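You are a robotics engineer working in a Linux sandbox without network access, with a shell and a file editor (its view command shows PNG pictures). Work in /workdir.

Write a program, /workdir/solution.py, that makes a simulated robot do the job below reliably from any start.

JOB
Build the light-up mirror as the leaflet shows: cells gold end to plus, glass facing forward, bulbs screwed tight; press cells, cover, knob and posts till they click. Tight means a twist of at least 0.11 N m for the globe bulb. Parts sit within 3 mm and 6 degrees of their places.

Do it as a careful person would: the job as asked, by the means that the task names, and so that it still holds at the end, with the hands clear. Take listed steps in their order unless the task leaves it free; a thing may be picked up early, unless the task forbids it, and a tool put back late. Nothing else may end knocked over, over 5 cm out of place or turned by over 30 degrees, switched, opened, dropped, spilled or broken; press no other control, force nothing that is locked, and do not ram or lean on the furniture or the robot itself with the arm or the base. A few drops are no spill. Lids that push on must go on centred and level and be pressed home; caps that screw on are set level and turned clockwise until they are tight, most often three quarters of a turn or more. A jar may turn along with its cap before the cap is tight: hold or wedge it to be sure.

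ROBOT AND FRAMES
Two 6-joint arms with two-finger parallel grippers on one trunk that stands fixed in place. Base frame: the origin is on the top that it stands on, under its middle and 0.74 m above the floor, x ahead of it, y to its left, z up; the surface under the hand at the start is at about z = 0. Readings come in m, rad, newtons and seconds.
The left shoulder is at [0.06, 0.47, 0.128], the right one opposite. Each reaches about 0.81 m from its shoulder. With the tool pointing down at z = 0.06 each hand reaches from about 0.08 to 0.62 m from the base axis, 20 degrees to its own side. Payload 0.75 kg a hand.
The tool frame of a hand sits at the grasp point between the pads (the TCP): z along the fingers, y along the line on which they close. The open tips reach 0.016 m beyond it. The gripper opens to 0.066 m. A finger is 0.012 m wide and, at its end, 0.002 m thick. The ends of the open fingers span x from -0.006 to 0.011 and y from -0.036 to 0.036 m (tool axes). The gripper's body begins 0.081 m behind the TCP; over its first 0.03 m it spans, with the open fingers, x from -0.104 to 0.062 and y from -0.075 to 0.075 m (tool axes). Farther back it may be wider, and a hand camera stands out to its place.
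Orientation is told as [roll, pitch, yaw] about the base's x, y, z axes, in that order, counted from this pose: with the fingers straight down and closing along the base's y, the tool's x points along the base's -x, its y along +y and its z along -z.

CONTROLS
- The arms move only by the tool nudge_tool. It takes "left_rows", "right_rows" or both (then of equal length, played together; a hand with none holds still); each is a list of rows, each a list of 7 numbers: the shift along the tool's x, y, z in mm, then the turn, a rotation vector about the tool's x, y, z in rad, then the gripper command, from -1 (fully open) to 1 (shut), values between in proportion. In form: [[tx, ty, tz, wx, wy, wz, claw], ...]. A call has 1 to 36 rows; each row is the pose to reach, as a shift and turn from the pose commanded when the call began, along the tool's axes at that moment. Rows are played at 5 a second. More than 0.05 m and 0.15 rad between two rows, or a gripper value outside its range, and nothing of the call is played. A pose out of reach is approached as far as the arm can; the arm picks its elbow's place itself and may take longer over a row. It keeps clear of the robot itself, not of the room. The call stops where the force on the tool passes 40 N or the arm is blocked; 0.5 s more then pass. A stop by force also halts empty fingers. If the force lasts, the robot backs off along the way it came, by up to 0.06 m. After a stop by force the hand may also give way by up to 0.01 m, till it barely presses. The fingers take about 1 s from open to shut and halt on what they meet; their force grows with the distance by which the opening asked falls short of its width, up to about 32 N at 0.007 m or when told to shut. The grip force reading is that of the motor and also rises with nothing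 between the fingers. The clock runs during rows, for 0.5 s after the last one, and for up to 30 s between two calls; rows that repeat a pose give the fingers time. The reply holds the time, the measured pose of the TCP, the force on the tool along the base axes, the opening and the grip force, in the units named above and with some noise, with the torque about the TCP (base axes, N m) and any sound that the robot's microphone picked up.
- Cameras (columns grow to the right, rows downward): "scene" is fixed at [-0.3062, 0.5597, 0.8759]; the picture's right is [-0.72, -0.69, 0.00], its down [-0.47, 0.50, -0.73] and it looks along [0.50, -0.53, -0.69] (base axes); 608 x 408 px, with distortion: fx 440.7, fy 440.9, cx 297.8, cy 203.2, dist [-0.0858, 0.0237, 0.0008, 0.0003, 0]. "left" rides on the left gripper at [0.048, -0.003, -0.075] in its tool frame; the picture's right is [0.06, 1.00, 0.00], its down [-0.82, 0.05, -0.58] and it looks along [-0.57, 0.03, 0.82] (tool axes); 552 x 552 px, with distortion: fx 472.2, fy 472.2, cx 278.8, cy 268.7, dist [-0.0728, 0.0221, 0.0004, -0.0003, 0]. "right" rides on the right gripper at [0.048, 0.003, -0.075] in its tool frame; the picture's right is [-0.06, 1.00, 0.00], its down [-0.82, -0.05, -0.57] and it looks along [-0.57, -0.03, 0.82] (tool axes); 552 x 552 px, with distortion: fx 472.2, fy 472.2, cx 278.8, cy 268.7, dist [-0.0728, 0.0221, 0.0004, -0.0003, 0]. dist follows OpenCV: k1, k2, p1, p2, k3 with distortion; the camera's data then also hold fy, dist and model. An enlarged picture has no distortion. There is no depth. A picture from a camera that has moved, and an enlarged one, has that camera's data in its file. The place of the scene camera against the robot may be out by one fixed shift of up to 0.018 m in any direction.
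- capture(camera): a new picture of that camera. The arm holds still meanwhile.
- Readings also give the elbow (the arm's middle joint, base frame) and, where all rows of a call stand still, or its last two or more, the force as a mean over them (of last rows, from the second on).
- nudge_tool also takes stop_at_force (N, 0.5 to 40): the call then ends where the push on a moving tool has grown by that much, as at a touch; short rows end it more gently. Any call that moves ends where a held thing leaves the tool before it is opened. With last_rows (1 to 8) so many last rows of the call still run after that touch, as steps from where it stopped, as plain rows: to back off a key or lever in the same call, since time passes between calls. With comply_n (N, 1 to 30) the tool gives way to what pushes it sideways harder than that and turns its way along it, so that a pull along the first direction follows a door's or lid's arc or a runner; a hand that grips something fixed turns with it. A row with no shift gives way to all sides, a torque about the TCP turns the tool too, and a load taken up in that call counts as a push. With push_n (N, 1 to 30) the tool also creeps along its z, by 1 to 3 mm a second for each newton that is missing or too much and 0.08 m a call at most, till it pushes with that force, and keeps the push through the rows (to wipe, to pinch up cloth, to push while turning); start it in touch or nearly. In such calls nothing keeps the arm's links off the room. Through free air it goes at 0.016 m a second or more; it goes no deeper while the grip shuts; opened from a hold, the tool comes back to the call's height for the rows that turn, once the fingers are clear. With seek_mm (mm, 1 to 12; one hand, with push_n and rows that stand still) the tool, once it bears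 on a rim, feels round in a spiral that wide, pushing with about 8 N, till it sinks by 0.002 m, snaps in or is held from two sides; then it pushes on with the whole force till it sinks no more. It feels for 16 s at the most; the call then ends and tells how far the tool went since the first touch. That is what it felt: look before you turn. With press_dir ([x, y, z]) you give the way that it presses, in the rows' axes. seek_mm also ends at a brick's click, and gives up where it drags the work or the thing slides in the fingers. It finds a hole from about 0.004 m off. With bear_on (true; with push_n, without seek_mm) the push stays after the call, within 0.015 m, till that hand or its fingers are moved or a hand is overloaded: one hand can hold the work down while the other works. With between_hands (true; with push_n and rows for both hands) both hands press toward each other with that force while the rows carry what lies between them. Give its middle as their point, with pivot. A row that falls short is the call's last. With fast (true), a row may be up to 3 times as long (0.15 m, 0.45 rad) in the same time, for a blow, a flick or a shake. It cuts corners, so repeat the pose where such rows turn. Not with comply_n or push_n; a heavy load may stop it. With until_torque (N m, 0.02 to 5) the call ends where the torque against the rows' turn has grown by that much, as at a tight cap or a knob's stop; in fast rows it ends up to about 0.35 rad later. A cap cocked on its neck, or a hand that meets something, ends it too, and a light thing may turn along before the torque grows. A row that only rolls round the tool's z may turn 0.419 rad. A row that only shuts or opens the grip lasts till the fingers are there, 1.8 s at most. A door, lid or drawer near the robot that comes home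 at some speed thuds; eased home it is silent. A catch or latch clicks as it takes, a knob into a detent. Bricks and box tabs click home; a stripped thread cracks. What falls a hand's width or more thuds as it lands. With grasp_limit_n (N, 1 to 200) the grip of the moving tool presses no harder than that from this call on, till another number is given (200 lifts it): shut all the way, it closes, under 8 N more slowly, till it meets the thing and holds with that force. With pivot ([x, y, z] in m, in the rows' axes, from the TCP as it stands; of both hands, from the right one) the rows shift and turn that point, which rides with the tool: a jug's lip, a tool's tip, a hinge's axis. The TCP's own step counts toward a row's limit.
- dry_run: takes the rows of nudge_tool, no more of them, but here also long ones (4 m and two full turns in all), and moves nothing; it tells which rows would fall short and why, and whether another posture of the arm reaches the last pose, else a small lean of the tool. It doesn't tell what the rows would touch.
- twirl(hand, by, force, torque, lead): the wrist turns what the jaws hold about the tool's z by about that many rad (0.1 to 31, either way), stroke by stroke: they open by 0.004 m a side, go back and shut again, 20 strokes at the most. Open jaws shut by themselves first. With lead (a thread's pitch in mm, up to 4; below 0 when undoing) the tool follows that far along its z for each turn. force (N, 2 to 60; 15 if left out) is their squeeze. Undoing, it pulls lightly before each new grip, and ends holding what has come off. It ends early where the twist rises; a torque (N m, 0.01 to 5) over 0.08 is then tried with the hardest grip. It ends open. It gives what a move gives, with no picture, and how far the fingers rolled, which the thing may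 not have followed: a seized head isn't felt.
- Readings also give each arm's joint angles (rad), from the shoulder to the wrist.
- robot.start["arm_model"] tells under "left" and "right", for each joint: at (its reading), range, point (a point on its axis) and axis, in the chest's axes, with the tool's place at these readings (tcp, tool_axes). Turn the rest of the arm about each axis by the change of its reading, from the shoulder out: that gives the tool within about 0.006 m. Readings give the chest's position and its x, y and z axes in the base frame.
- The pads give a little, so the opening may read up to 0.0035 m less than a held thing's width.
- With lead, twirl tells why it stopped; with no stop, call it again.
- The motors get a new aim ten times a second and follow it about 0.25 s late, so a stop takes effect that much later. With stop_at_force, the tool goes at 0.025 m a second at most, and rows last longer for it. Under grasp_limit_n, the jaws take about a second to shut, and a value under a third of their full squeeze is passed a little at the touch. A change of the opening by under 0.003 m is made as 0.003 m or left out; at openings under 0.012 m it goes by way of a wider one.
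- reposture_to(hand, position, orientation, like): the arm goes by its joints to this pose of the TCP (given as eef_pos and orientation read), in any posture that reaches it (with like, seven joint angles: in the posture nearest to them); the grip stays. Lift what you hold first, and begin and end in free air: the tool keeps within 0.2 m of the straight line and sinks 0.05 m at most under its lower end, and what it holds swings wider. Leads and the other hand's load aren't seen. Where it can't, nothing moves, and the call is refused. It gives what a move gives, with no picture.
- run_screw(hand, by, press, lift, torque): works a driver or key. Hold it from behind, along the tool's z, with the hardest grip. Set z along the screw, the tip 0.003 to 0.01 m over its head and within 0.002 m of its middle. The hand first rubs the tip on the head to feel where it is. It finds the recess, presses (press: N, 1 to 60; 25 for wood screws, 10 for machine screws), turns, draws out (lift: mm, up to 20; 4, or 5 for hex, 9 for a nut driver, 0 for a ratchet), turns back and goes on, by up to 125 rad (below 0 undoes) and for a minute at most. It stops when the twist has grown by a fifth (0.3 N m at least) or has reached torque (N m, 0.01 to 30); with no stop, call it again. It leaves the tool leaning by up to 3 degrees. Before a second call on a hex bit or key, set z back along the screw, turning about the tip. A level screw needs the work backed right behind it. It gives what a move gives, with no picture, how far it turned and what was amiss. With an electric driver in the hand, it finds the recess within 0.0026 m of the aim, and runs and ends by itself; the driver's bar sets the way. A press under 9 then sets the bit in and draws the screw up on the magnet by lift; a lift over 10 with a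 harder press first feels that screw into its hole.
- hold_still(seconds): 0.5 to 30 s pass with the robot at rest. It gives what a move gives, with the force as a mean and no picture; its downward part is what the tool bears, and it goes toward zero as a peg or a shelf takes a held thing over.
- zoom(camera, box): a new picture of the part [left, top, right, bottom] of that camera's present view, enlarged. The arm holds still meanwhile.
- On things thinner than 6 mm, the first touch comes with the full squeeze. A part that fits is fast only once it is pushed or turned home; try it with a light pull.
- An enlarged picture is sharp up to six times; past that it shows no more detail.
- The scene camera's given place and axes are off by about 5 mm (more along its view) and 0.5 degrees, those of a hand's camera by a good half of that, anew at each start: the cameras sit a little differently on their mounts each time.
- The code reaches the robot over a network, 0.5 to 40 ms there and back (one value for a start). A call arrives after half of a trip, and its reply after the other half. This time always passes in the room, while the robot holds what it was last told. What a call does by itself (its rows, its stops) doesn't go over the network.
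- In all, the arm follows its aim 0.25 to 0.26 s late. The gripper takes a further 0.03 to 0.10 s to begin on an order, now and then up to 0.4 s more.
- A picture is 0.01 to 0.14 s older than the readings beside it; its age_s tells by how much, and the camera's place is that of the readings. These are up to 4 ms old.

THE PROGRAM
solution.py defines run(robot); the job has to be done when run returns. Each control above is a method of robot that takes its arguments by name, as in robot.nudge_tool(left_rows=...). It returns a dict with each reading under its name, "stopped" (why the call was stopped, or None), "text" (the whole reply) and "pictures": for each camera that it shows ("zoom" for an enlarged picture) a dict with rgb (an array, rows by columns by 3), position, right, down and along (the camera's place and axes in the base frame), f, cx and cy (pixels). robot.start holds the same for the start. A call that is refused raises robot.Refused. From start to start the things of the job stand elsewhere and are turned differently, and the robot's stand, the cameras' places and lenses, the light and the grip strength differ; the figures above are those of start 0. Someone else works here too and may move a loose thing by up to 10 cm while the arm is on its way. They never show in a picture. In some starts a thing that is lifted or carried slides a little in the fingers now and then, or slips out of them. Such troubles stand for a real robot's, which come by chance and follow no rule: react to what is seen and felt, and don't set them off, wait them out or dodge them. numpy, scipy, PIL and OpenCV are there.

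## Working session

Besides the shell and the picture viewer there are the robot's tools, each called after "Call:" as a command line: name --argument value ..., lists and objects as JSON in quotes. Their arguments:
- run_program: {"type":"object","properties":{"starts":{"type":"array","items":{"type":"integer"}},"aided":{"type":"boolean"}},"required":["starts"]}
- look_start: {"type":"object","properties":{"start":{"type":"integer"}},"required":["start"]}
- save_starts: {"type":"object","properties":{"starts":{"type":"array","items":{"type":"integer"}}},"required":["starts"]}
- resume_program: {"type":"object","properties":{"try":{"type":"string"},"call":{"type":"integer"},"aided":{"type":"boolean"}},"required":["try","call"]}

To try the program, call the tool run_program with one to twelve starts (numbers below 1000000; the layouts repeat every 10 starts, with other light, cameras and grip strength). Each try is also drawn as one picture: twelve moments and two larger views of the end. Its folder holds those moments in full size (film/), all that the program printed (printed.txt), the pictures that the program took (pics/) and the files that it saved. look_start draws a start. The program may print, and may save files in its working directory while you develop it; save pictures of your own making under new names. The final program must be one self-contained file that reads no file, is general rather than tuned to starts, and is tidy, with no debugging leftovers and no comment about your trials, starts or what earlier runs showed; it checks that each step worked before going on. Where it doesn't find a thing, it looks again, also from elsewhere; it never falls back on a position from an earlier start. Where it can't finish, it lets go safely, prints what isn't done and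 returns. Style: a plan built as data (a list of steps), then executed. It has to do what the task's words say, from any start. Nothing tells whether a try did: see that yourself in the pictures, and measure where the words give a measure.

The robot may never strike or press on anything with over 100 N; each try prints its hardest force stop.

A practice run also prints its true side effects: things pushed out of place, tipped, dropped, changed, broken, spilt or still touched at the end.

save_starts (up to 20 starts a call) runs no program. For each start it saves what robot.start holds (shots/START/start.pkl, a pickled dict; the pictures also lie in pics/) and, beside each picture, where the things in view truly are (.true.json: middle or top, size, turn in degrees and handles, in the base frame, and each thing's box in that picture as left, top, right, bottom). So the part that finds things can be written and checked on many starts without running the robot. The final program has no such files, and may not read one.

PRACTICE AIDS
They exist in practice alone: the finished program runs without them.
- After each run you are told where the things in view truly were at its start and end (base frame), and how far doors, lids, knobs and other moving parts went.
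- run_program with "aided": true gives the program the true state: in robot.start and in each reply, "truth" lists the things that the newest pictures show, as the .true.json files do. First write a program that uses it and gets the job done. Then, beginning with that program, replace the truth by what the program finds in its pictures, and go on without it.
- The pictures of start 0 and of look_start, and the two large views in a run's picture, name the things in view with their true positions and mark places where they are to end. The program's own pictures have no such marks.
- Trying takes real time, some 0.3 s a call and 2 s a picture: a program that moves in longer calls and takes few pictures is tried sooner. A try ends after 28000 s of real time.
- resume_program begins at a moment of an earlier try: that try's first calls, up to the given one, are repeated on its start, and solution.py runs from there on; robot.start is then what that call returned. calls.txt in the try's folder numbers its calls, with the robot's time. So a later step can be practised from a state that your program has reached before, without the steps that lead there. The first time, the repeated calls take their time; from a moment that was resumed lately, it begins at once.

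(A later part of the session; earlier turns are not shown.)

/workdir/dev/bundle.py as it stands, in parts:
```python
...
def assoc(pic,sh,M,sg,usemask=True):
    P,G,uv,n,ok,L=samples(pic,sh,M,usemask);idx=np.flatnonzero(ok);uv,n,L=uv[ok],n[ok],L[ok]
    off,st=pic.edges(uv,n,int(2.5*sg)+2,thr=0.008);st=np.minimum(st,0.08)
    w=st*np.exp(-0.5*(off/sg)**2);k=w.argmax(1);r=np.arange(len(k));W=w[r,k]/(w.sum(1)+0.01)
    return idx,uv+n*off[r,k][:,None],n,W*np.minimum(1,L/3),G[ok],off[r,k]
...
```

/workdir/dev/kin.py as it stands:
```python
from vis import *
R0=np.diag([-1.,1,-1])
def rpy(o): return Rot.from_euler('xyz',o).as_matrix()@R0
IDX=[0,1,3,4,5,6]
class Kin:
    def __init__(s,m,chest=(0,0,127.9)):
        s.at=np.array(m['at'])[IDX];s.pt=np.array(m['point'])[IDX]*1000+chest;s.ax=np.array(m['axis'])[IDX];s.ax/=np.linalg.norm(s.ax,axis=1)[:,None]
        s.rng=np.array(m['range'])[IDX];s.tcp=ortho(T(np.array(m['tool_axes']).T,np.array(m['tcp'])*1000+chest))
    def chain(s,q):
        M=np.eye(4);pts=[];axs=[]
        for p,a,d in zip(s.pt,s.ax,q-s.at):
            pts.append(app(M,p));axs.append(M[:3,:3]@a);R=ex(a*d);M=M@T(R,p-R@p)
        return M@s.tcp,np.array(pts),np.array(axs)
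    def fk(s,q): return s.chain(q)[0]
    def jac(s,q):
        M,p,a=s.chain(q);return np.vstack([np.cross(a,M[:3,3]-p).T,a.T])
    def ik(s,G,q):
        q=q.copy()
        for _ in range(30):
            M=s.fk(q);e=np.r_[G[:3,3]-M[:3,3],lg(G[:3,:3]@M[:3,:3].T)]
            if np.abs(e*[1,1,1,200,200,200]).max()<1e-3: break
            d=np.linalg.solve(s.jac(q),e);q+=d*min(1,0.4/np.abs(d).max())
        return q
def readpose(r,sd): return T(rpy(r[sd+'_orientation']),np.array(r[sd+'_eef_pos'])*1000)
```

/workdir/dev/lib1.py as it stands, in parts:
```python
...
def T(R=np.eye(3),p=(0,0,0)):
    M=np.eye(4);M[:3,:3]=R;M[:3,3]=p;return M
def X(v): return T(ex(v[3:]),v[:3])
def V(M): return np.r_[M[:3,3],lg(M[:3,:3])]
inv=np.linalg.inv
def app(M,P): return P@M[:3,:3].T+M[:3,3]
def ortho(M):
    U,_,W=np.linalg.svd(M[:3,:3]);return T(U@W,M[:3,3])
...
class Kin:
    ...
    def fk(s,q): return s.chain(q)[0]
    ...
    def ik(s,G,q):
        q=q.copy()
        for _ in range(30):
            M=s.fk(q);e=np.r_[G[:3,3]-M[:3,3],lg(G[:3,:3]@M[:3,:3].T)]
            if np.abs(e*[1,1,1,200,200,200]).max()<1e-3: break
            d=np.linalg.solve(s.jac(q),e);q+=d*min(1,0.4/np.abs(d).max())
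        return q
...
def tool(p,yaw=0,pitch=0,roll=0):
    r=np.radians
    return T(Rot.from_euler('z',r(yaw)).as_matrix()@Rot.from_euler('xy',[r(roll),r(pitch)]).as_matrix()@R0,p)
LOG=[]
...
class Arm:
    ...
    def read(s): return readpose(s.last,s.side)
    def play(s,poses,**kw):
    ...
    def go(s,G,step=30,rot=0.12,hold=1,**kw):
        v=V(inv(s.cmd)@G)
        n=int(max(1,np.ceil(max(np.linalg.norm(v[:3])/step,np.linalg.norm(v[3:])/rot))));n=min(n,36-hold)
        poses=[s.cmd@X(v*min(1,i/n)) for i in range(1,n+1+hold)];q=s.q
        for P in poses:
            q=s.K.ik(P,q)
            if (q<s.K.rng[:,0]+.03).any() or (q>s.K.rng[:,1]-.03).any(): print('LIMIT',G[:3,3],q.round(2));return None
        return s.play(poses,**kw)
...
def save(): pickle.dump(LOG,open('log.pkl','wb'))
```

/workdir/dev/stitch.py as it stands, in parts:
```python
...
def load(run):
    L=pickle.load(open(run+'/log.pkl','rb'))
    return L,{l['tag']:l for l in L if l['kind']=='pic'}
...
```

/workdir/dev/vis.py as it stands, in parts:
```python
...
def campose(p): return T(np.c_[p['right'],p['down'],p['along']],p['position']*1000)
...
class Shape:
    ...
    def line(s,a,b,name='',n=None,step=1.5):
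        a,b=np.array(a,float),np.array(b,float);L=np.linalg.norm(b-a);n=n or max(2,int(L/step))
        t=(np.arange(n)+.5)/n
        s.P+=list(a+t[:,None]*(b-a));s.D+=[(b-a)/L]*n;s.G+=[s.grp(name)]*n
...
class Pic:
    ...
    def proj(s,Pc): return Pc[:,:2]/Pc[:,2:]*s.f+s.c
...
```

Call:
run_program --starts '[2,4]'

```text
start 2: the program ran to its end; ended at 114 s after 134 calls; force stops 0; side effects: none; picture: runs/006_start2/film.png
truly, at the start (base frame, m): mirror panel middle [0.184, 0.314, 0.066], turned -6.0 degrees; bulb rail middle [0.171, 0.19, 0.04], turned -6.0 degrees; round magnifier middle [0.178, 0.252, 0.055], turned -6.0 degrees; blue cell middle [0.166, -0.229, 0.031], turned -90.0 degrees; blue cell middle [0.165, -0.315, 0.031], turned -90.0 degrees; battery cover middle [0.091, -0.237, 0.033], turned -90.0 degrees; dimmer knob middle [0.091, -0.327, 0.031], turned -90.0 degrees; grooved post middle [0.093, 0.261, 0.084], turned -96.0 degrees; grooved post middle [0.262, 0.243, 0.084], turned -96.0 degrees; globe bulb middle [0.224, -0.233, 0.035], turned -90.0 degrees; globe bulb middle [0.224, -0.313, 0.035], turned -90.0 degrees; globe bulb middle [0.284, -0.233, 0.035], turned -90.0 degrees; globe bulb middle [0.284, -0.313, 0.035], turned -90.0 degrees; bulb holder middle [0.179, -0.272, 0.014], turned -90.0 degrees; frame holder middle [0.178, 0.252, 0.012], turned -96.0 degrees
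truly, at the end (base frame, m): mirror panel middle [0.184, 0.314, 0.066], turned -6.0 degrees; bulb rail middle [0.171, 0.19, 0.04], turned -6.0 degrees; round magnifier middle [0.178, 0.252, 0.055], turned -6.0 degrees; blue cell middle [0.166, -0.229, 0.031], turned -90.0 degrees; blue cell middle [0.165, -0.315, 0.031], turned -90.0 degrees; battery cover middle [0.091, -0.237, 0.033], turned -90.0 degrees; dimmer knob middle [0.091, -0.327, 0.031], turned -90.0 degrees; grooved post middle [0.093, 0.261, 0.084], turned -96.0 degrees; grooved post middle [0.262, 0.243, 0.084], turned -96.0 degrees; globe bulb middle [0.224, -0.233, 0.035], turned -90.0 degrees; globe bulb middle [0.224, -0.313, 0.035], turned -90.0 degrees; globe bulb middle [0.284, -0.233, 0.035], turned -90.0 degrees; globe bulb middle [0.284, -0.313, 0.035], turned -90.0 degrees; bulb holder middle [0.179, -0.272, 0.014], turned -90.0 degrees; frame holder middle [0.178, 0.252, 0.012], turned -96.0 degrees

start 4: the program ran to its end; ended at 117 s after 134 calls; force stops 0; side effects: none; picture: runs/006_start4/film.png
truly, at the start (base frame, m): mirror panel middle [0.146, 0.301, 0.066], turned -4.0 degrees; bulb rail middle [0.137, 0.177, 0.04], turned -4.0 degrees; round magnifier middle [0.141, 0.239, 0.055], turned -4.0 degrees; blue cell middle [0.169, -0.218, 0.031], turned -95.0 degrees; blue cell middle [0.162, -0.303, 0.031], turned -95.0 degrees; battery cover middle [0.094, -0.219, 0.033], turned -95.0 degrees; dimmer knob middle [0.087, -0.309, 0.031], turned -95.0 degrees; grooved post middle [0.057, 0.245, 0.084], turned -94.0 degrees; grooved post middle [0.226, 0.233, 0.084], turned -94.0 degrees; globe bulb middle [0.227, -0.225, 0.035], turned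 -95.0 degrees; globe bulb middle [0.22, -0.305, 0.035], turned -95.0 degrees; globe bulb middle [0.287, -0.23, 0.035], turned -95.0 degrees; globe bulb middle [0.28, -0.31, 0.035], turned -95.0 degrees; bulb holder middle [0.179, -0.262, 0.014], turned -95.0 degrees; frame holder middle [0.141, 0.239, 0.012], turned -94.0 degrees
truly, at the end (base frame, m): mirror panel middle [0.146, 0.301, 0.066], turned -4.0 degrees; bulb rail middle [0.137, 0.177, 0.04], turned -4.0 degrees; round magnifier middle [0.141, 0.239, 0.055], turned -4.0 degrees; blue cell middle [0.169, -0.218, 0.031], turned -95.0 degrees; blue cell middle [0.162, -0.303, 0.031], turned -95.0 degrees; battery cover middle [0.094, -0.219, 0.033], turned -95.0 degrees; dimmer knob middle [0.087, -0.309, 0.031], turned -95.0 degrees; grooved post middle [0.057, 0.245, 0.084], turned -94.0 degrees; grooved post middle [0.226, 0.233, 0.084], turned -94.0 degrees; globe bulb middle [0.227, -0.225, 0.035], turned -95.0 degrees; globe bulb middle [0.22, -0.305, 0.035], turned -95.0 degrees; globe bulb middle [0.287, -0.23, 0.035], turned -95.0 degrees; globe bulb middle [0.28, -0.31, 0.035], turned -95.0 degrees; bulb holder middle [0.179, -0.262, 0.014], turned -95.0 degrees; frame holder middle [0.141, 0.239, 0.012], turned -94.0 degrees
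```

```bash
cd /workdir; cat > dev/fr2.py <<'EOF'
import sys;sys.path.insert(0,'dev')
from kin import *;import pickle
im=np.full((4*220,1800,3),255,np.uint8);row=0
for s in (2,4):
  L=pickle.load(open(f'runs/006_start{s}/log.pkl','rb'))
  for sd in ('right','left'):
    seq=[];on=None
    for l in L:
        if l['kind']=='mark': on=l['tag']
        elif l['kind']=='go' and l['side']==sd and on: seq.append((on,l))
        if l['kind']=='go' and l['side']!=sd: on=None
    i=[k for k,(t,l) in enumerate(seq) if t=='all'][0];seq=seq[i:i+41+15]
    qc=np.array([l['qc'] for t,l in seq]);q=np.array([l['q'] for t,l in seq])
    for j in range(6):
        x0,y0=j*300,row*220;cv2.rectangle(im,(x0,y0),(x0+299,y0+219),(0,0,0));cv2.line(im,(x0,y0+110),(x0+299,y0+110),(200,200,200))
        pts=np.c_[x0+150+(qc[:,j]-qc[0,j])*4500,y0+110-(qc[:,j]-q[:,j])*1000*5].astype(int)
        cv2.polylines(im,[pts[:41]],False,(255,0,0));[cv2.circle(im,tuple(p),2,(255,0,0) if k<41 else (0,0,255),-1) for k,p in enumerate(pts)]
        cv2.putText(im,f'{s}{sd} j{j+1} lag +-22mrad',(x0+3,y0+14),0,0.45,(0,0,0))
    row+=1
cv2.imwrite('m1.png',im)
EOF
python3 dev/fr2.py; cat runs/006_start*/printed.txt
```

```text
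(no output)
```

View /workdir/m1.png

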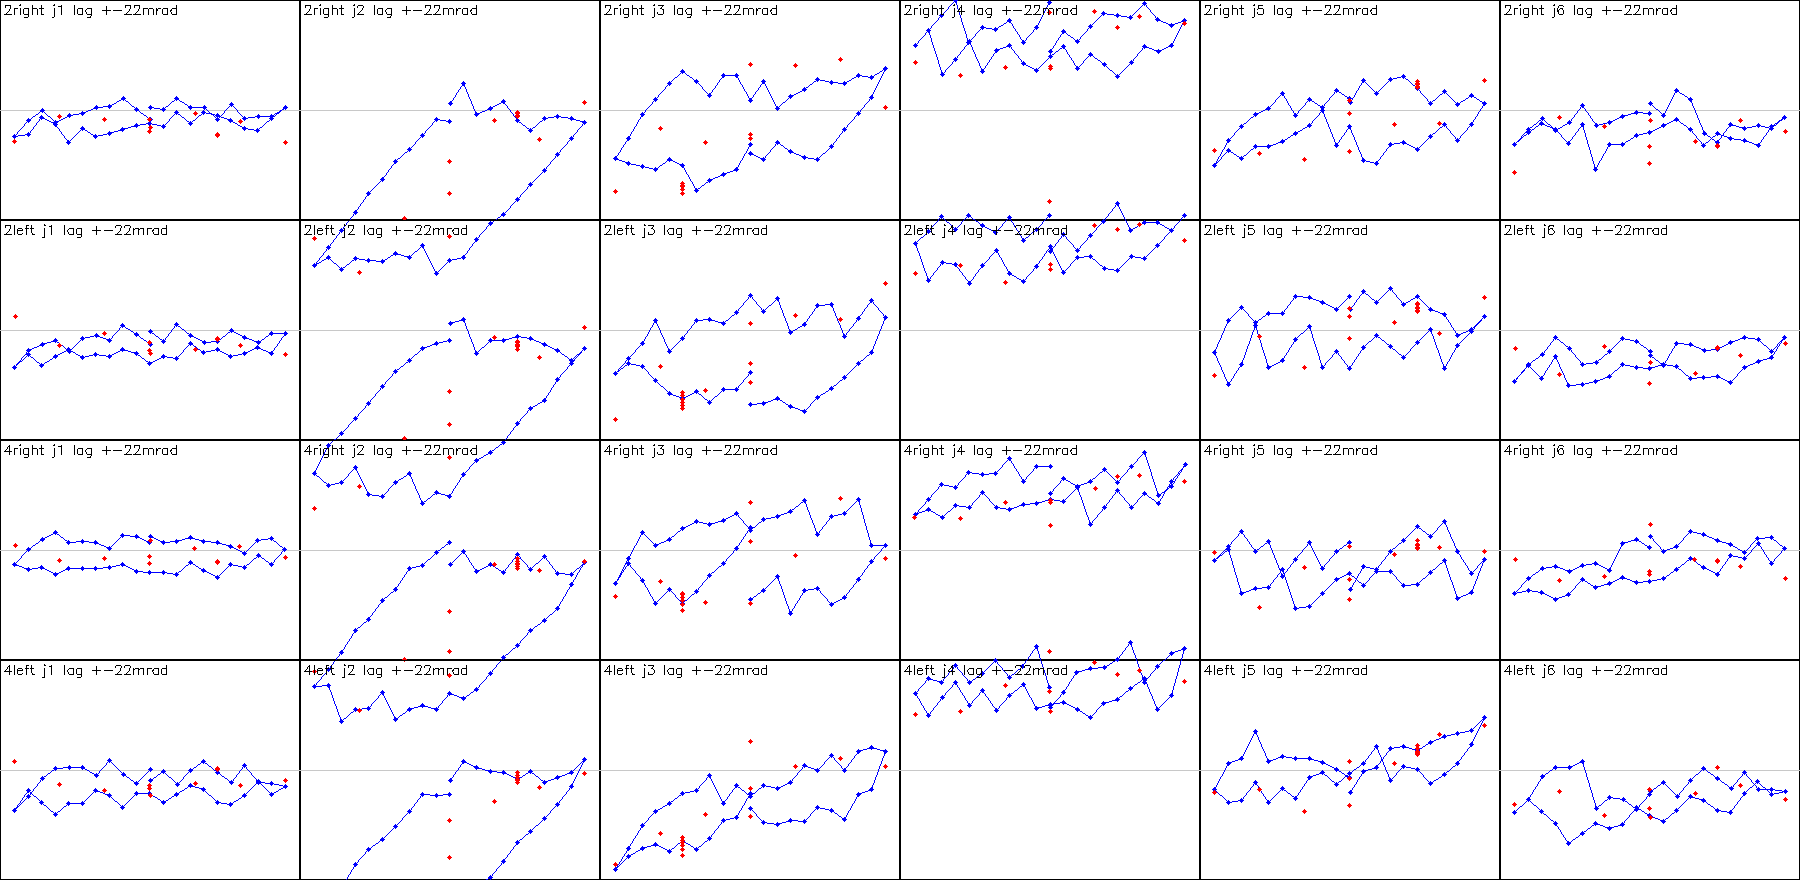

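```bash
cd /workdir; cat > dev/fr3.py <<'EOF'
import sys;sys.path.insert(0,'dev')
from kin import *;import pickle
np.set_printoptions(precision=1,suppress=True,linewidth=170)
L=pickle.load(open(f'runs/006_start2/log.pkl','rb'));sd='right';K=Kin(L[0]['reply']['arm_model'][sd])
i=[k for k,l in enumerate(L) if l['kind']=='mark'][0];seq=L[i+1:i+42]
for a,b in zip(seq[10:32],seq[11:33]):
    r=b['reply'];tf=K.jac(b['q']).T@np.r_[np.array(r[sd+'_ft_force'])/1000,r[sd+'_wrist_torque']]
    print((b['q']-a['q'])*1000,(np.array(r[sd+'_joint angles'])-a['reply'][sd+'_joint angles'])[IDX]*1000,(b['qc']-b['q'])*1000,round(r['clock']-a['reply']['clock'],2))
P=[l for l in L if l['kind']=='pic' and l['side']==sd]
np.set_printoptions(precision=2)
for l in P: print(l['reply'][sd+'_eef_pos'],l['reply'][sd+'_orientation'],l['pic']['position']*1000,V(inv(campose(P[0]['pic']))@campose(l['pic']))[3:]*1000)
EOF
python3 dev/fr3.py | sed 's/  */ /g'
```

```text
[-0.8 0.2 -0.9 1.9 1.2 -1.1] [0. 0. 0. 0. 0. 0.] [-1.7 -5.7 -5.7 13. -2.9 -3.4] 0.8
[-0.6 0.3 -1.9 -1.7 0.1 0.7] [-1. 0. -3. 0. 1. -1.] [-4.1 -9. -0.9 11.7 -6. -7.1] 0.7
[-3.5 0. 0.1 -3.9 -6.1 -4. ] [-2. 0. 2. -3. -7. -2.] [ -3.6 -12. 2. 12.6 -2.9 -6.1] 0.8
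[-4.5 -0.1 -0.2 0.1 -0.6 -3.5] [-5. 0. 0. -2. -1. -4.] [ -2.2 -14.9 5.2 9.5 -5.3 -5.6] 0.7
[-4. -0.1 0.5 -0.1 -0.4 -4. ] [-4. 0. 0. 0. 0. -3.] [ -1.1 -17.8 7.8 6.6 -7.9 -4.6] 0.7
[-3.5 0. 5. -5.5 -4.4 -0.6] [-3. 0. 5. -5. -5. -2.] [ -0.6 -20.9 5.7 9.1 -6.6 -7. ] 0.7
[-0.9 -1.2 5.8 -4.9 -2.6 -6. ] [-2. 0. 3. -4. 0. -7.] [ -2.7 -22.7 3. 11. -7. -4. ] 0.8
[-5.1 0.2 -1. -0.2 0.8 -5. ] [-5. 0. 0. 0. 0. -5.] [ -0.6 -25.9 7. 8.2 -10.7 -1.9] 0.7
[-0.2 0.6 3.1 -7.5 -3.6 -1.9] [ 0. -1. 6. -8. -6. 0.] [ -3.4 -29.5 6.9 12.7 -10.1 -3.1] 0.7
[-3.7 -2.5 7.9 -1. -9.8 -1.5] [-4. -2. 5. 0. -7. -2.] [ -2.6 -30. 2. 10.7 -3.3 -4.6] 0.8
[-2.5 -0.2 -0.7 -0.1 0.9 -2.5] [-3. 0. 1. 0. 0. -3.] [ -3.2 -32.8 5.6 7.8 -7.1 -5.1] 0.7
[ -2.2 -8.8 8.2 -4.5 -10. -1.3] [ -2. -9. 9. -6. -12. -2.] [ -4. -27. 0.4 9.3 -0.2 -6.8] 0.7
[-2.3 -0.4 0.7 -6.5 -0.1 -3. ] [-2. 0. 0. -7. 2. 0.] [ -4.6 -29.6 2.6 12.9 -3.1 -6.8] 0.7
[-2.4 -3.8 1.5 -2.1 -1.4 2.1] [-1. -3. 0. 0. 0. 0.] [ -5.3 -28.8 4.1 12. -4.8 -11.9] 0.8
[ -4.7 -1.5 1. 1.3 -1.4 -11.9] [ -6. -4. 4. -1. -4. -12.] [ -3.6 -30.3 6.2 7.7 -6.4 -3. ] 0.7
[-0.1 -3.1 3.7 -9.1 -2.1 0.8] [ 0. -1. 1. -7. -1. 0.] [ -6.5 -30.1 5.5 13.8 -7.3 -6.7] 0.7
[-6.7 -3.4 3.3 0.8 -2.9 -5.8] [-7. -4. 6. 0. -4. -5.] [ -2.8 -29.7 5.2 10. -7.4 -3.9] 0.7
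[-4.3 -0.9 1.4 -0.1 -0.6 -4.2] [-3. 0. 0. 0. 0. -4.] [ -1.5 -31.8 6.8 7.1 -9.8 -2.7] 0.8
[ 0.3 -5.3 3.3 -11.9 -4.8 -1.1] [ 0. -7. 3. -11. -5. -2.] [ -4.9 -29.5 6.5 16. -8. -4.6] 0.7
[-2.5 -1.5 1.3 -0. 0.2 -0.6] [-4. -2. 4. -2. 0. 0.] [ -5.3 -31.1 8.2 13. -11.2 -7. ] 0.7
[-0.2 -0.6 2.6 -0. -2. -0.1] [ 0. 0. 1. 0. -2. 0.] [ -2.2 -27.5 2.6 16. -6.1 -3.9] 0.8
[ 0.8 -0.5 0.4 0. 0.1 0.8] [2. 0. 0. 0. 0. 0.] [ -0. -24. -0.8 19. -3.3 -1.7] 0.7
[0.1709, -0.03, 0.1225] [0.005, 0.026, 1.569] [169.1 -75.4 198.3] [-0. 0. -0.]
[0.1709, -0.0299, 0.1226] [0.005, 0.026, 1.569] [169.1 -75.3 198.3] [-0.04 0.03 -0.04]
[0.1709, -0.0298, 0.1226] [0.005, 0.026, 1.569] [169.1 -75.2 198.3] [-0.18 0.03 -0.04]
[0.1709, -0.0298, 0.1227] [0.005, 0.026, 1.569] [169.1 -75.2 198.4] [0.41 0.2 0.06]
[0.1709, -0.0298, 0.1227] [0.005, 0.026, 1.569] [169.1 -75.1 198.4] [0.37 0.2 0.06]
[0.1709, -0.0297, 0.1227] [0.005, 0.026, 1.569] [169.1 -75. 198.5] [0.33 0.2 0.06]
```

```bash
cd /workdir; cat dev/lib1.py > solution.py; cat >> solution.py <<'EOF'
def run(robot):
    LOG.append(dict(kind='start',reply=robot.start));np.set_printoptions(precision=1,suppress=True,linewidth=170)
    rng=np.random.default_rng(0)
    side,sg='right',1
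    A=Arm(robot,side)
    G=A.cmd.copy();G[2,3]=280;A.go(G)
    A.go(tool([190,-100*sg,280],90*sg))
    base=tool([180,-10*sg,130],90*sg)
    A.go(base,hold=3);q0=A.K.ik(base,A.q)
    def stat(name,fn,n=10):
        E=[];Q=[]
        for k in range(n):
            G=base.copy();G[:3,3]+=rng.uniform(-3,3,3);fn(G)
            R=A.read();E.append(np.r_[R[:3,3]-G[:3,3],app(R,np.array([0,0,100]))-app(G,np.array([0,0,100]))]);Q.append(A.K.ik(G,q0)-A.q)
        print(name,'mean',np.mean(E,0),'sd',np.std(E,0),'lag',np.mean(Q,0)*1000,np.std(Q,0)*1000)
    up=lambda G,h:T(p=(0,0,h))@G
    stat('down20 fast',lambda G:A.play([up(G,20)]*3+[up(G,10),G,G]))
    stat('down20 slow',lambda G:A.play([up(G,20)]*3+[up(G,20-2*i) for i in range(1,11)]))
    dirn=np.array([1,1,-1,1,1,1])
    def ja(G,a,n):
        q=A.K.ik(G,q0);A.play([A.K.fk(q-a*dirn*np.array([1,2,1.5,1,1,1]))]*3+[A.K.fk(q-a*dirn*np.array([1,2,1.5,1,1,1])*(1-i/n)) for i in range(1,n+1)]+[G])
    stat('joint fast',lambda G:ja(G,0.025,1));stat('joint slow',lambda G:ja(G,0.025,6))
    def dith(G,amp,n,rep):
        q=A.K.ik(G,q0);w=np.array([4,16,11,5,6,4])/1000
        A.play([A.K.fk(q+w*amp*(1-i/n)*(-1)**i) for i in range(n) for _ in range(rep)]+[G])
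    stat('dith 2,16,1',lambda G:dith(G,2,16,1));stat('dith 4,30,1',lambda G:dith(G,4,30,1));stat('dith 2,16,2',lambda G:dith(G,2,16,2))
    A.claw=1;A.go(tool([200,-10,60],90),hold=6)
    for z in range(56,0,-4):
        r=A.go(tool([200,-10,z],90),hold=2);print(z,A.read()[:3,3],np.degrees(r['right_orientation']),r['right_ft_force'],r['right_wrist_torque'])
        if r['stopped'] or r['right_ft_force'][2]>28: break
    A.go(tool([200,-10,70],90))
    r=A.go(tool([200,-10,30],90),stop_at_force=8,step=4);print(r['stopped'],r['right_eef_pos'],r['right_ft_force'],r['clock'])
    for pn in (5,15,25):
        r=A.play([A.cmd]*10,push_n=pn);print(pn,[(k,v) for k,v in r.items() if k not in robot.start and 'allow' not in k],r['right_eef_pos'],r['right_ft_force'],r['clock'])
    r=A.play([A.cmd]*3);print(r['right_eef_pos'],r['right_ft_force'])
    r=A.go(T(p=(0,0,40))@A.cmd);print(A.cmd[:3,3],r['right_eef_pos'],r['right_ft_force'])
    save()
EOF
```

```text
(no output)
```

Call:
run_program --starts '[2]' --aided true

```text
start 2: the program crashed; ended at 136 s after 54 calls; force stops 0; side effects: none; picture: runs/007_start2/film.png
truly, at the start (base frame, m): mirror panel middle [0.184, 0.314, 0.066], turned -6.0 degrees; bulb rail middle [0.171, 0.19, 0.04], turned -6.0 degrees; round magnifier middle [0.178, 0.252, 0.055], turned -6.0 degrees; blue cell middle [0.166, -0.229, 0.031], turned -90.0 degrees; blue cell middle [0.165, -0.315, 0.031], turned -90.0 degrees; battery cover middle [0.091, -0.237, 0.033], turned -90.0 degrees; dimmer knob middle [0.091, -0.327, 0.031], turned -90.0 degrees; grooved post middle [0.093, 0.261, 0.084], turned -96.0 degrees; grooved post middle [0.262, 0.243, 0.084], turned -96.0 degrees; globe bulb middle [0.224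, -0.233, 0.035], turned -90.0 degrees; globe bulb middle [0.224, -0.313, 0.035], turned -90.0 degrees; globe bulb middle [0.284, -0.233, 0.035], turned -90.0 degrees; globe bulb middle [0.284, -0.313, 0.035], turned -90.0 degrees; bulb holder middle [0.179, -0.272, 0.014], turned -90.0 degrees; frame holder middle [0.178, 0.252, 0.012], turned -96.0 degrees
truly, at the end (base frame, m): mirror panel middle [0.184, 0.314, 0.066], turned -6.0 degrees; bulb rail middle [0.171, 0.19, 0.04], turned -6.0 degrees; round magnifier middle [0.178, 0.252, 0.055], turned -6.0 degrees; blue cell middle [0.166, -0.229, 0.031], turned -90.0 degrees; blue cell middle [0.165, -0.315, 0.031], turned -90.0 degrees; battery cover middle [0.091, -0.237, 0.033], turned -90.0 degrees; dimmer knob middle [0.091, -0.327, 0.031], turned -90.0 degrees; grooved post middle [0.093, 0.261, 0.084], turned -96.0 degrees; grooved post middle [0.262, 0.243, 0.084], turned -96.0 degrees; globe bulb middle [0.224, -0.233, 0.035], turned -90.0 degrees; globe bulb middle [0.224, -0.313, 0.035], turned -90.0 degrees; globe bulb middle [0.284, -0.233, 0.035], turned -90.0 degrees; globe bulb middle [0.284, -0.313, 0.035], turned -90.0 degrees; mirror plinth middle [0.176, 0.0, 0.021], turned -90.0 degrees; mirror leaflet middle [0.446, 0.0, 0.133], turned -90.0 degrees; bulb holder middle [0.179, -0.272, 0.014], turned -90.0 degrees
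down20 fast mean [ 0.9 -0.7 -2.6  1.8 -2.  -2.6] sd [0.6 0.7 2.4 0.7 0.9 2.4] lag [-3.  -8.   4.1 12.6 -7.1 -4.7] [1.5 5.4 3.7 0.5 2.3 1.8]
down20 slow mean [ 1.5 -0.8 -4.2  2.3 -2.5 -4.2] sd [0.5 0.4 2.2 0.5 0.7 2.2] lag [ -1.9 -11.5   4.1  12.9  -7.1  -3.8] [1.1 4.4 2.8 0.6 1.8 1.9]
joint fast mean [ 1.8 -2.3 -4.   3.3 -4.  -4. ] sd [0.6 0.8 0.6 0.6 0.8 0.6] lag [-2.9 -4.9 -5.8 18.8 -1.9 -0.7] [1.7 2.9 4.8 1.6 3.1 2.2]
joint slow mean [ 2.1 -3.  -4.   3.4 -4.5 -3.9] sd [0.6 0.5 0.5 0.8 0.5 0.5] lag [ -1.2  -1.9 -10.4  16.9   1.   -0.3] [1.5 2.4 3.7 3.1 2.8 1.7]
dith 2,16,1 mean [ 1.  -1.7 -8.9  1.8 -4.3 -8.9] sd [0.6 0.4 1.  0.6 0.6 1. ] lag [ -2.8 -17.5  -2.3  13.9  -3.7  -5.5] [1.5 2.7 1.9 1.3 3.1 2.7]
Traceback (most recent call last):
  File "solution.py", line 94, in run
    stat('dith 2,16,1',lambda G:dith(G,2,16,1));stat('dith 4,30,1',lambda G:dith(G,4,30,1));stat('dith 2,16,2',lambda G:dith(G,2,16,2))
                                                ~~~~^^^^^^^^^^^^^^^^^^^^^^^^^^^^^^^^^^^^^^^
  File "solution.py", line 81, in stat
    G=base.copy();G[:3,3]+=rng.uniform(-3,3,3);fn(G)
                                               ~~^^^
  File "solution.py", line 94, in <lambda>
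    stat('dith 2,16,1',lambda G:dith(G,2,16,1));stat('dith 4,30,1',lambda G:dith(G,4,30,1));stat('dith 2,16,2',lambda G:dith(G,2,16,2))
                                                                            ~~~~^^^^^^^^^^
  File "solution.py", line 93, in dith
    A.play([A.K.fk(q+w*amp*(1-i/n)*(-1)**i) for i in range(n) for _ in range(rep)]+[G])
    ~~~~~~^^^^^^^^^^^^^^^^^^^^^^^^^^^^^^^^^^^^^^^^^^^^^^^^^^^^^^^^^^^^^^^^^^^^^^^^^^^^^
  File "solution.py", line 49, in play
    s.last=s.r.nudge_tool(**{s.side+'_rows':rows},**kw)
           ~~~~~~~~~~~~~~^^^^^^^^^^^^^^^^^^^^^^^^^^^^^^
Refused: row 1 steps farther than a row can; nothing moved
```

```bash
cd /workdir; cat runs/007_start2/printed.txt | sed 's/  */ /g' | cut -c1-420
```

```text
down20 fast mean [ 0.9 -0.7 -2.6 1.8 -2. -2.6] sd [0.6 0.7 2.4 0.7 0.9 2.4] lag [-3. -8. 4.1 12.6 -7.1 -4.7] [1.5 5.4 3.7 0.5 2.3 1.8]
down20 slow mean [ 1.5 -0.8 -4.2 2.3 -2.5 -4.2] sd [0.5 0.4 2.2 0.5 0.7 2.2] lag [ -1.9 -11.5 4.1 12.9 -7.1 -3.8] [1.1 4.4 2.8 0.6 1.8 1.9]
joint fast mean [ 1.8 -2.3 -4. 3.3 -4. -4. ] sd [0.6 0.8 0.6 0.6 0.8 0.6] lag [-2.9 -4.9 -5.8 18.8 -1.9 -0.7] [1.7 2.9 4.8 1.6 3.1 2.2]
joint slow mean [ 2.1 -3. -4. 3.4 -4.5 -3.9] sd [0.6 0.5 0.5 0.8 0.5 0.5] lag [ -1.2 -1.9 -10.4 16.9 1. -0.3] [1.5 2.4 3.7 3.1 2.8 1.7]
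dith 2,16,1 mean [ 1. -1.7 -8.9 1.8 -4.3 -8.9] sd [0.6 0.4 1. 0.6 0.6 1. ] lag [ -2.8 -17.5 -2.3 13.9 -3.7 -5.5] [1.5 2.7 1.9 1.3 3.1 2.7]
Traceback (most recent call last):
 File "solution.py", line 94, in run
 stat('dith 2,16,1',lambda G:dith(G,2,16,1));stat('dith 4,30,1',lambda G:dith(G,4,30,1));stat('dith 2,16,2',lambda G:dith(G,2,16,2))
 ~~~~^^^^^^^^^^^^^^^^^^^^^^^^^^^^^^^^^^^^^^^
 File "solution.py", line 81, in stat
 G=base.copy();G[:3,3]+=rng.uniform(-3,3,3);fn(G)
 ~~^^^
 File "solution.py", line 94, in <lambda>
 stat('dith 2,16,1',lambda G:dith(G,2,16,1));stat('dith 4,30,1',lambda G:dith(G,4,30,1));stat('dith 2,16,2',lambda G:dith(G,2,16,2))
 ~~~~^^^^^^^^^^
 File "solution.py", line 93, in dith
 A.play([A.K.fk(q+w*amp*(1-i/n)*(-1)**i) for i in range(n) for _ in range(rep)]+[G])
 ~~~~~~^^^^^^^^^^^^^^^^^^^^^^^^^^^^^^^^^^^^^^^^^^^^^^^^^^^^^^^^^^^^^^^^^^^^^^^^^^^^^
 File "solution.py", line 49, in play
 s.last=s.r.nudge_tool(**{s.side+'_rows':rows},**kw)
 ~~~~~~~~~~~~~~^^^^^^^^^^^^^^^^^^^^^^^^^^^^^^
Refused: row 1 steps farther than a row can; nothing moved
```

```bash
cd /workdir; sed -i "/^    stat(/d" solution.py
```

```text
(no output)
```

Call:
run_program --starts '[2]' --aided true

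```text
start 2: the program ran to its end; ended at 32 s after 20 calls; force stops 0; side effects: none; picture: runs/008_start2/film.png
truly, at the start (base frame, m): mirror panel middle [0.184, 0.314, 0.066], turned -6.0 degrees; bulb rail middle [0.171, 0.19, 0.04], turned -6.0 degrees; round magnifier middle [0.178, 0.252, 0.055], turned -6.0 degrees; blue cell middle [0.166, -0.229, 0.031], turned -90.0 degrees; blue cell middle [0.165, -0.315, 0.031], turned -90.0 degrees; battery cover middle [0.091, -0.237, 0.033], turned -90.0 degrees; dimmer knob middle [0.091, -0.327, 0.031], turned -90.0 degrees; grooved post middle [0.093, 0.261, 0.084], turned -96.0 degrees; grooved post middle [0.262, 0.243, 0.084], turned -96.0 degrees; globe bulb middle [0.224, -0.233, 0.035], turned -90.0 degrees; globe bulb middle [0.224, -0.313, 0.035], turned -90.0 degrees; globe bulb middle [0.284, -0.233, 0.035], turned -90.0 degrees; globe bulb middle [0.284, -0.313, 0.035], turned -90.0 degrees; bulb holder middle [0.179, -0.272, 0.014], turned -90.0 degrees; frame holder middle [0.178, 0.252, 0.012], turned -96.0 degrees
truly, at the end (base frame, m): mirror panel middle [0.184, 0.314, 0.066], turned -6.0 degrees; bulb rail middle [0.171, 0.19, 0.04], turned -6.0 degrees; round magnifier middle [0.178, 0.252, 0.055], turned -6.0 degrees; blue cell middle [0.166, -0.229, 0.031], turned -90.0 degrees; blue cell middle [0.165, -0.315, 0.031], turned -90.0 degrees; battery cover middle [0.091, -0.237, 0.033], turned -90.0 degrees; dimmer knob middle [0.091, -0.327, 0.031], turned -90.0 degrees; grooved post middle [0.093, 0.261, 0.084], turned -96.0 degrees; grooved post middle [0.262, 0.243, 0.084], turned -96.0 degrees; globe bulb middle [0.224, -0.233, 0.035], turned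 -90.0 degrees; globe bulb middle [0.224, -0.313, 0.035], turned -90.0 degrees; globe bulb middle [0.284, -0.233, 0.035], turned -90.0 degrees; mirror plinth middle [0.176, 0.0, 0.021], turned -90.0 degrees; mirror leaflet middle [0.446, 0.0, 0.133], turned -90.0 degrees; bulb holder middle [0.179, -0.272, 0.014], turned -90.0 degrees; frame holder middle [0.178, 0.252, 0.012], turned -96.0 degrees
56 [201.2 -10.9  53.8] [-0.7  0.5 90.1] [-0.2, -0.8, 4.5] [-0.23, 0.2, -0.05]
52 [201.  -10.6  50.7] [-0.7  0.4 90.1] [0.3, 1.8, 5.0] [-0.22, 0.18, -0.06]
48 [201.2 -10.6  47.8] [-0.7  0.4 90.1] [-0.1, 1.1, 3.4] [-0.23, 0.11, -0.02]
44 [201.7 -10.7  43.7] [-0.7  0.4 90.1] [-0.1, 0.7, 3.9] [-0.25, 0.17, -0.09]
40 [201.7 -10.8  41.7] [-0.7  0.4 90.2] [-0.2, 1.0, 8.5] [-0.19, 0.08, -0.03]
36 [201.6 -10.8  41.8] [-0.8  0.2 90.2] [-0.4, 0.9, 14.8] [-0.4, 0.11, -0.07]
32 [201.7 -10.9  41.8] [-0.8  0.1 90.2] [-1.7, -2.9, 20.8] [-0.47, 0.19, -0.08]
28 [201.7 -10.9  41.8] [-0.9 -0.1 90.2] [-3.2, -6.0, 24.7] [-0.6, 0.15, -0.05]
24 [201.7 -11.   41.9] [-0.9 -0.2 90.2] [-3.2, -8.4, 30.9] [-0.78, 0.25, -0.06]
stopped in row 4 (right hand): the force on the tool changed by as much as was asked; the commanded pose now lies on the row's line, as far along as the tool got []
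stopped in row 4 (right hand): the force on the tool changed by as much as was asked; the commanded pose now lies on the row's line, as far along as the tool got [0.2006, -0.0133, 0.0515] [-0.7, -2.3, -1.6] 21.8
5 [('left_mean force', [-1.6, 0.08, -0.66]), ('right_mean force', [0.17, 1.67, 6.1])] [0.2033, -0.0111, 0.0416] [-0.9, -2.6, 8.6] 24.3
15 [('left_mean force', [-1.39, 0.05, -0.76]), ('right_mean force', [-0.8, -1.59, 16.83])] [0.2034, -0.0112, 0.0417] [-0.6, -1.9, 18.0] 26.9
25 [('left_mean force', [-1.14, 0.11, -0.63]), ('right_mean force', [-2.37, -6.38, 26.58])] [0.2034, -0.0113, 0.0417] [-2.0, -8.0, 26.0] 29.4
[0.2034, -0.0113, 0.0417] [-3.2, -8.7, 26.8]
[200.6 -13.3  91.5] [0.2012, -0.017, 0.0489] [-0.1, 1.1, -5.7]
```

```bash
cd /workdir
cat > dev/fing.py <<'EOF'
import sys;sys.path.insert(0,'dev')
from kin import *;from stitch import *
np.set_printoptions(precision=1,suppress=True,linewidth=170)
L,P=load('dev/r004')
for sd,pre in (('right','rf'),('left','lf')):
  for c in (-1,-0.5,0,0.5):
    l=P[f'{pre}{c}'];p=l['pic'];im=p['rgb'];w=l['reply'][sd+'_width']*500
    Mc=inv(readpose(l['reply'],sd))@campose(p)
    d=(cv2.GaussianBlur(im,(0,0),0.8).max(2)<75).astype(np.uint8);d=cv2.morphologyEx(d,cv2.MORPH_OPEN,np.ones((3,3)))
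    cs=sorted(cv2.findContours(d,cv2.RETR_EXTERNAL,cv2.CHAIN_APPROX_NONE)[0],key=cv2.contourArea)[-2:]
    for cn in sorted(cs,key=lambda c:c[:,0,0].mean()):
        ap=cv2.approxPolyDP(cn,1.5,True)[:,0];sg=-1 if cn[:,0,0].mean()<276 else 1
        out=[]
        for u,v in ap:
            if (u in(0,551)) and v==551: continue
            r=Mc[:3,:3]@[(u-p['cx'])/p['f'],(v-p['cy'])/p['f'],1];X_=Mc[:3,3]+r*(sg*w-Mc[1,3])/r[1]
            out.append(f'({u},{v})'+(f'[{X_[0]:.0f},{X_[2]:.0f}]' if c<=-0.5 else ''))
        if sd=='right' or c==-1: print(sd,c,sg,' '.join(out))
  print(Mc.round(3).tolist())
EOF
python3 dev/fing.py
```

```text
right -1 -1 (132,199)[3,19] (116,203)[6,10] (62,224)[14,-12] (57,224)[14,-13] (56,220)[15,-13] (54,220)[15,-14] (52,228)[15,-15] (0,247)[19,-27] (0,366)[8,-36] (22,346)[6,-32] (26,346)[6,-31] (0,380)[6,-37] (47,551)[-20,-46] (143,239)[-8,19]
right -1 1 (445,179)[9,7] (438,220)[0,7] (551,480)[-7,-44] (551,203)[21,-28] (452,179)[11,3]
right -0.5 -1 (170,197)[1,24] (160,198)[4,16] (61,239)[20,-26] (57,237)[20,-27] (52,213)[23,-26] (50,213)[23,-26] (55,240)[20,-27] (46,246)[21,-30] (0,265)[24,-38] (0,429)[12,-48] (32,395)[10,-42] (36,394)[9,-42] (0,447)[10,-49] (98,551)[-18,-46] (178,239)[-10,23]
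right -0.5 1 (406,182)[11,3] (402,223)[2,3] (522,551)[-4,-53] (551,217)[28,-41] (522,212)[26,-37] (416,182)[14,-3]
right 0 -1 (208,195) (187,201) (67,257) (61,257) (59,261) (0,288) (0,457) (52,438) (57,439) (28,492) (6,551) (154,551) (215,235)
right 0 1 (367,184) (365,190) (364,226) (397,333) (398,345) (395,347) (398,356) (402,357) (405,362) (408,380) (410,381) (444,491) (445,502) (461,551) (551,240) (540,237) (535,233) (530,234) (510,229) (373,184)
right 0.5 -1 (243,128) (215,132) (218,148) (228,148) (232,154) (230,163) (232,168) (248,167)
right 0.5 1 (551,269) (518,255) (505,253) (333,187) (326,187) (326,227) (353,339) (353,348) (369,409) (367,418) (373,427) (374,438) (381,458) (390,500) (388,502) (217,511) (222,454) (251,239) (248,194) (246,192) (241,193) (79,278) (68,282) (64,286) (0,320) (0,326) (12,327) (11,329) (0,328) (211,551) (212,534) (218,515) (229,515) (238,519) (251,520) (259,518) (266,520) (267,524) (274,528) (304,528) (382,523) (386,519) (386,512) (383,510) (385,506) (390,507) (402,551) (551,302) (518,307) (507,306) (551,300)
[[-0.06, -0.817, -0.574, 46.886], [0.998, -0.049, -0.035, 3.588], [0.001, -0.575, 0.818, -74.358], [0.0, 0.0, 0.0, 1.0]]
left -1 -1 (131,160)[7,22] (0,188)[23,-27] (2,551)[-16,-50] (138,206)[-5,23] (134,164)[5,24]
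left -1 1 (446,180)[13,6] (435,222)[4,6] (494,390)[-3,-32] (494,418)[-6,-34] (496,418)[-5,-35] (499,406)[-3,-34] (503,412)[-3,-35] (510,431)[-4,-38] (510,440)[-5,-39] (513,442)[-4,-39] (551,546)[-6,-51] (551,311)[15,-34] (543,302)[14,-32] (545,300)[15,-32] (551,304)[15,-34] (551,211)[24,-26] (453,180)[15,3]
[[0.06, -0.816, -0.575, 48.091], [0.998, 0.05, 0.034, -1.972], [0.0, -0.576, 0.818, -75.296], [0.0, 0.0, 0.0, 1.0]]
```

```bash
cd /workdir; cat > dev/geo_fing.py <<'EOF'
import sys;sys.path.insert(0,'dev')
from kin import *;from stitch import *;from bundle import *;from mont import *
np.set_printoptions(precision=2,suppress=True,linewidth=170)
G0=dict(xa=6,xb=-4,zt=14,xc=-13.5,yc=1,yd=2,xe=12,ye=24,xd=6,yt=0,zb=14)
def fingers(g,w):
    s=Shape()
    for k in (1,-1):
        P=lambda x,y,z:np.array((x,k*(w+y),z))
        A,B,C,D,E=P(g['xa'],g['yt'],g['zt']),P(g['xb'],g['yt'],g['zb']),P(g['xc'],g['yc'],-45),P(g['xd'],g['yd'],g['zt']),P(g['xe'],g['ye'],-15)
        s.line(A+.1*(B-A),A+.9*(B-A),'tip',12);s.line(B+.03*(C-B),C,'far',60);s.line(D+.05*(E-D),E,'out',40);s.line(A+.2*(D-A),A+.8*(D-A),'end',2)
    return s
class Multi:
    def __init__(s,g): s.g=g;s.c={}
    def get(s,w):
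        if w not in s.c: s.c[w]=fingers(s.g,w)
        return s.c[w]
sets=[]
L,P=load('dev/r004')
for sd,pre in (('right','rf'),('left','lf')):
    sets.append([(Pic(P[f'{pre}{c}']['pic']),P[f'{pre}{c}']['reply'][sd+'_width']*500,inv(ortho(campose(P[f'{pre}{c}']['pic'])))@readpose(P[f'{pre}{c}']['reply'],sd)) for c in (-1,-0.5,0,0.5)])
for s in range(10):
    d=pickle.load(open(f'shots/{s}/start.pkl','rb'))
    for sd in ('right','left'):
        p=Pic(d['pictures'][sd]);sets.append([(p,d[sd+'_width']*500,inv(p.pose)@readpose(d,sd))])
g=dict(G0);free=[k for k in G0];xs=[np.zeros(6) for _ in sets];Pi=np.diag([1/1.8**2]*3+[1/0.005**2]*3)
for sg in (12,10,8,6,4,3,2,1.5,1,1):
    nf=len(free);N=nf+6*len(sets);H=np.zeros((N,N));b=np.zeros(N);m0=Multi(g);ms=[Multi({**g,k:g[k]+1e-3}) for k in free];rm=[]
    for i,st in enumerate(sets):
        for p,w,M0 in st:
            M=inv(X(xs[i]))@M0;a=assoc(p,m0.get(w),M,sg,False)
            res=lambda sh,M:((p.proj(app(M,np.array(sh.P)[a[0]]))-a[1])*a[2]).sum(1)*np.sqrt(a[3])
            r=res(m0.get(w),M);J=np.zeros((len(r),N));rm.append(np.sqrt((r**2).sum()/a[3].sum()))
            for k in range(nf): J[:,k]=(res(ms[k].get(w),M)-r)/1e-3
            for k in range(6): J[:,nf+6*i+k]=(res(m0.get(w),inv(X(xs[i]+np.eye(6)[k]*1e-5))@M0)-r)/1e-5
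            H+=J.T@J/max(sg,1)**2;b-=J.T@r/max(sg,1)**2
        s=slice(nf+6*i,nf+6*i+6);H[s,s]+=Pi;b[s]-=Pi@xs[i]
    H[:nf,:nf]+=np.eye(nf)/25;b[:nf]-=np.array([g[k]-G0[k] for k in free])/25
    d=np.linalg.solve(H,b)
    for k,n in enumerate(free): g[n]+=d[k]
    xs=[x+d[nf+6*i:nf+6*i+6] for i,x in enumerate(xs)]
sd=np.sqrt(np.diag(inv(H)));print(' '.join(f'{n}={g[n]:.2f}({sd[k]:.2f})' for k,n in enumerate(free)));print(np.array(rm))
xs=np.array(xs)*[1,1,1,57.3,57.3,57.3];print(xs[[0,1,8,9,2,3,6,7]],xs.mean(0),xs.std(0),sd[nf+12:nf+18]*[1,1,1,57.3,57.3,57.3])
EOF
python3 dev/geo_fing.py
```

```text
xa=8.66(0.40) xb=-1.48(0.39) zt=14.80(0.40) xc=-23.31(0.41) yc=6.03(0.05) yd=2.82(0.26) xe=13.98(0.40) ye=15.80(0.32) xd=7.98(0.40) yt=-0.03(0.03) zb=14.87(0.40)
[0.93 1.03 0.58 0.71 0.93 0.76 0.69 0.69 0.19 0.2  0.13 0.78 0.72 0.55 0.13 0.17 0.16 0.16 0.17 0.15 0.55 0.17 0.19 0.19 0.53 0.13 0.54 0.54]
[[-2.87 -2.08 -0.52  0.35 -0.01  0.39]
 [-3.73  1.27  1.28 -0.08  0.32 -0.13]
 [-2.09 -1.4   0.19  0.23 -0.23  0.48]
 [-2.86  0.31  0.58 -0.13  0.54 -0.06]
 [ 0.68  0.61  0.52 -0.26 -0.1   0.18]
 [ 0.32  0.76  1.66  0.19  0.3  -0.01]
 [-1.57  2.99  2.73  0.36 -0.35  0.27]
 [ 1.31  0.51 -0.16 -0.04  0.07  0.04]] [-0.34 -0.1   0.07  0.01  0.02  0.1 ] [2.01 1.57 2.58 0.19 0.43 0.38] [0.16 0.41 0.39 0.11 0.09 0.03]
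```

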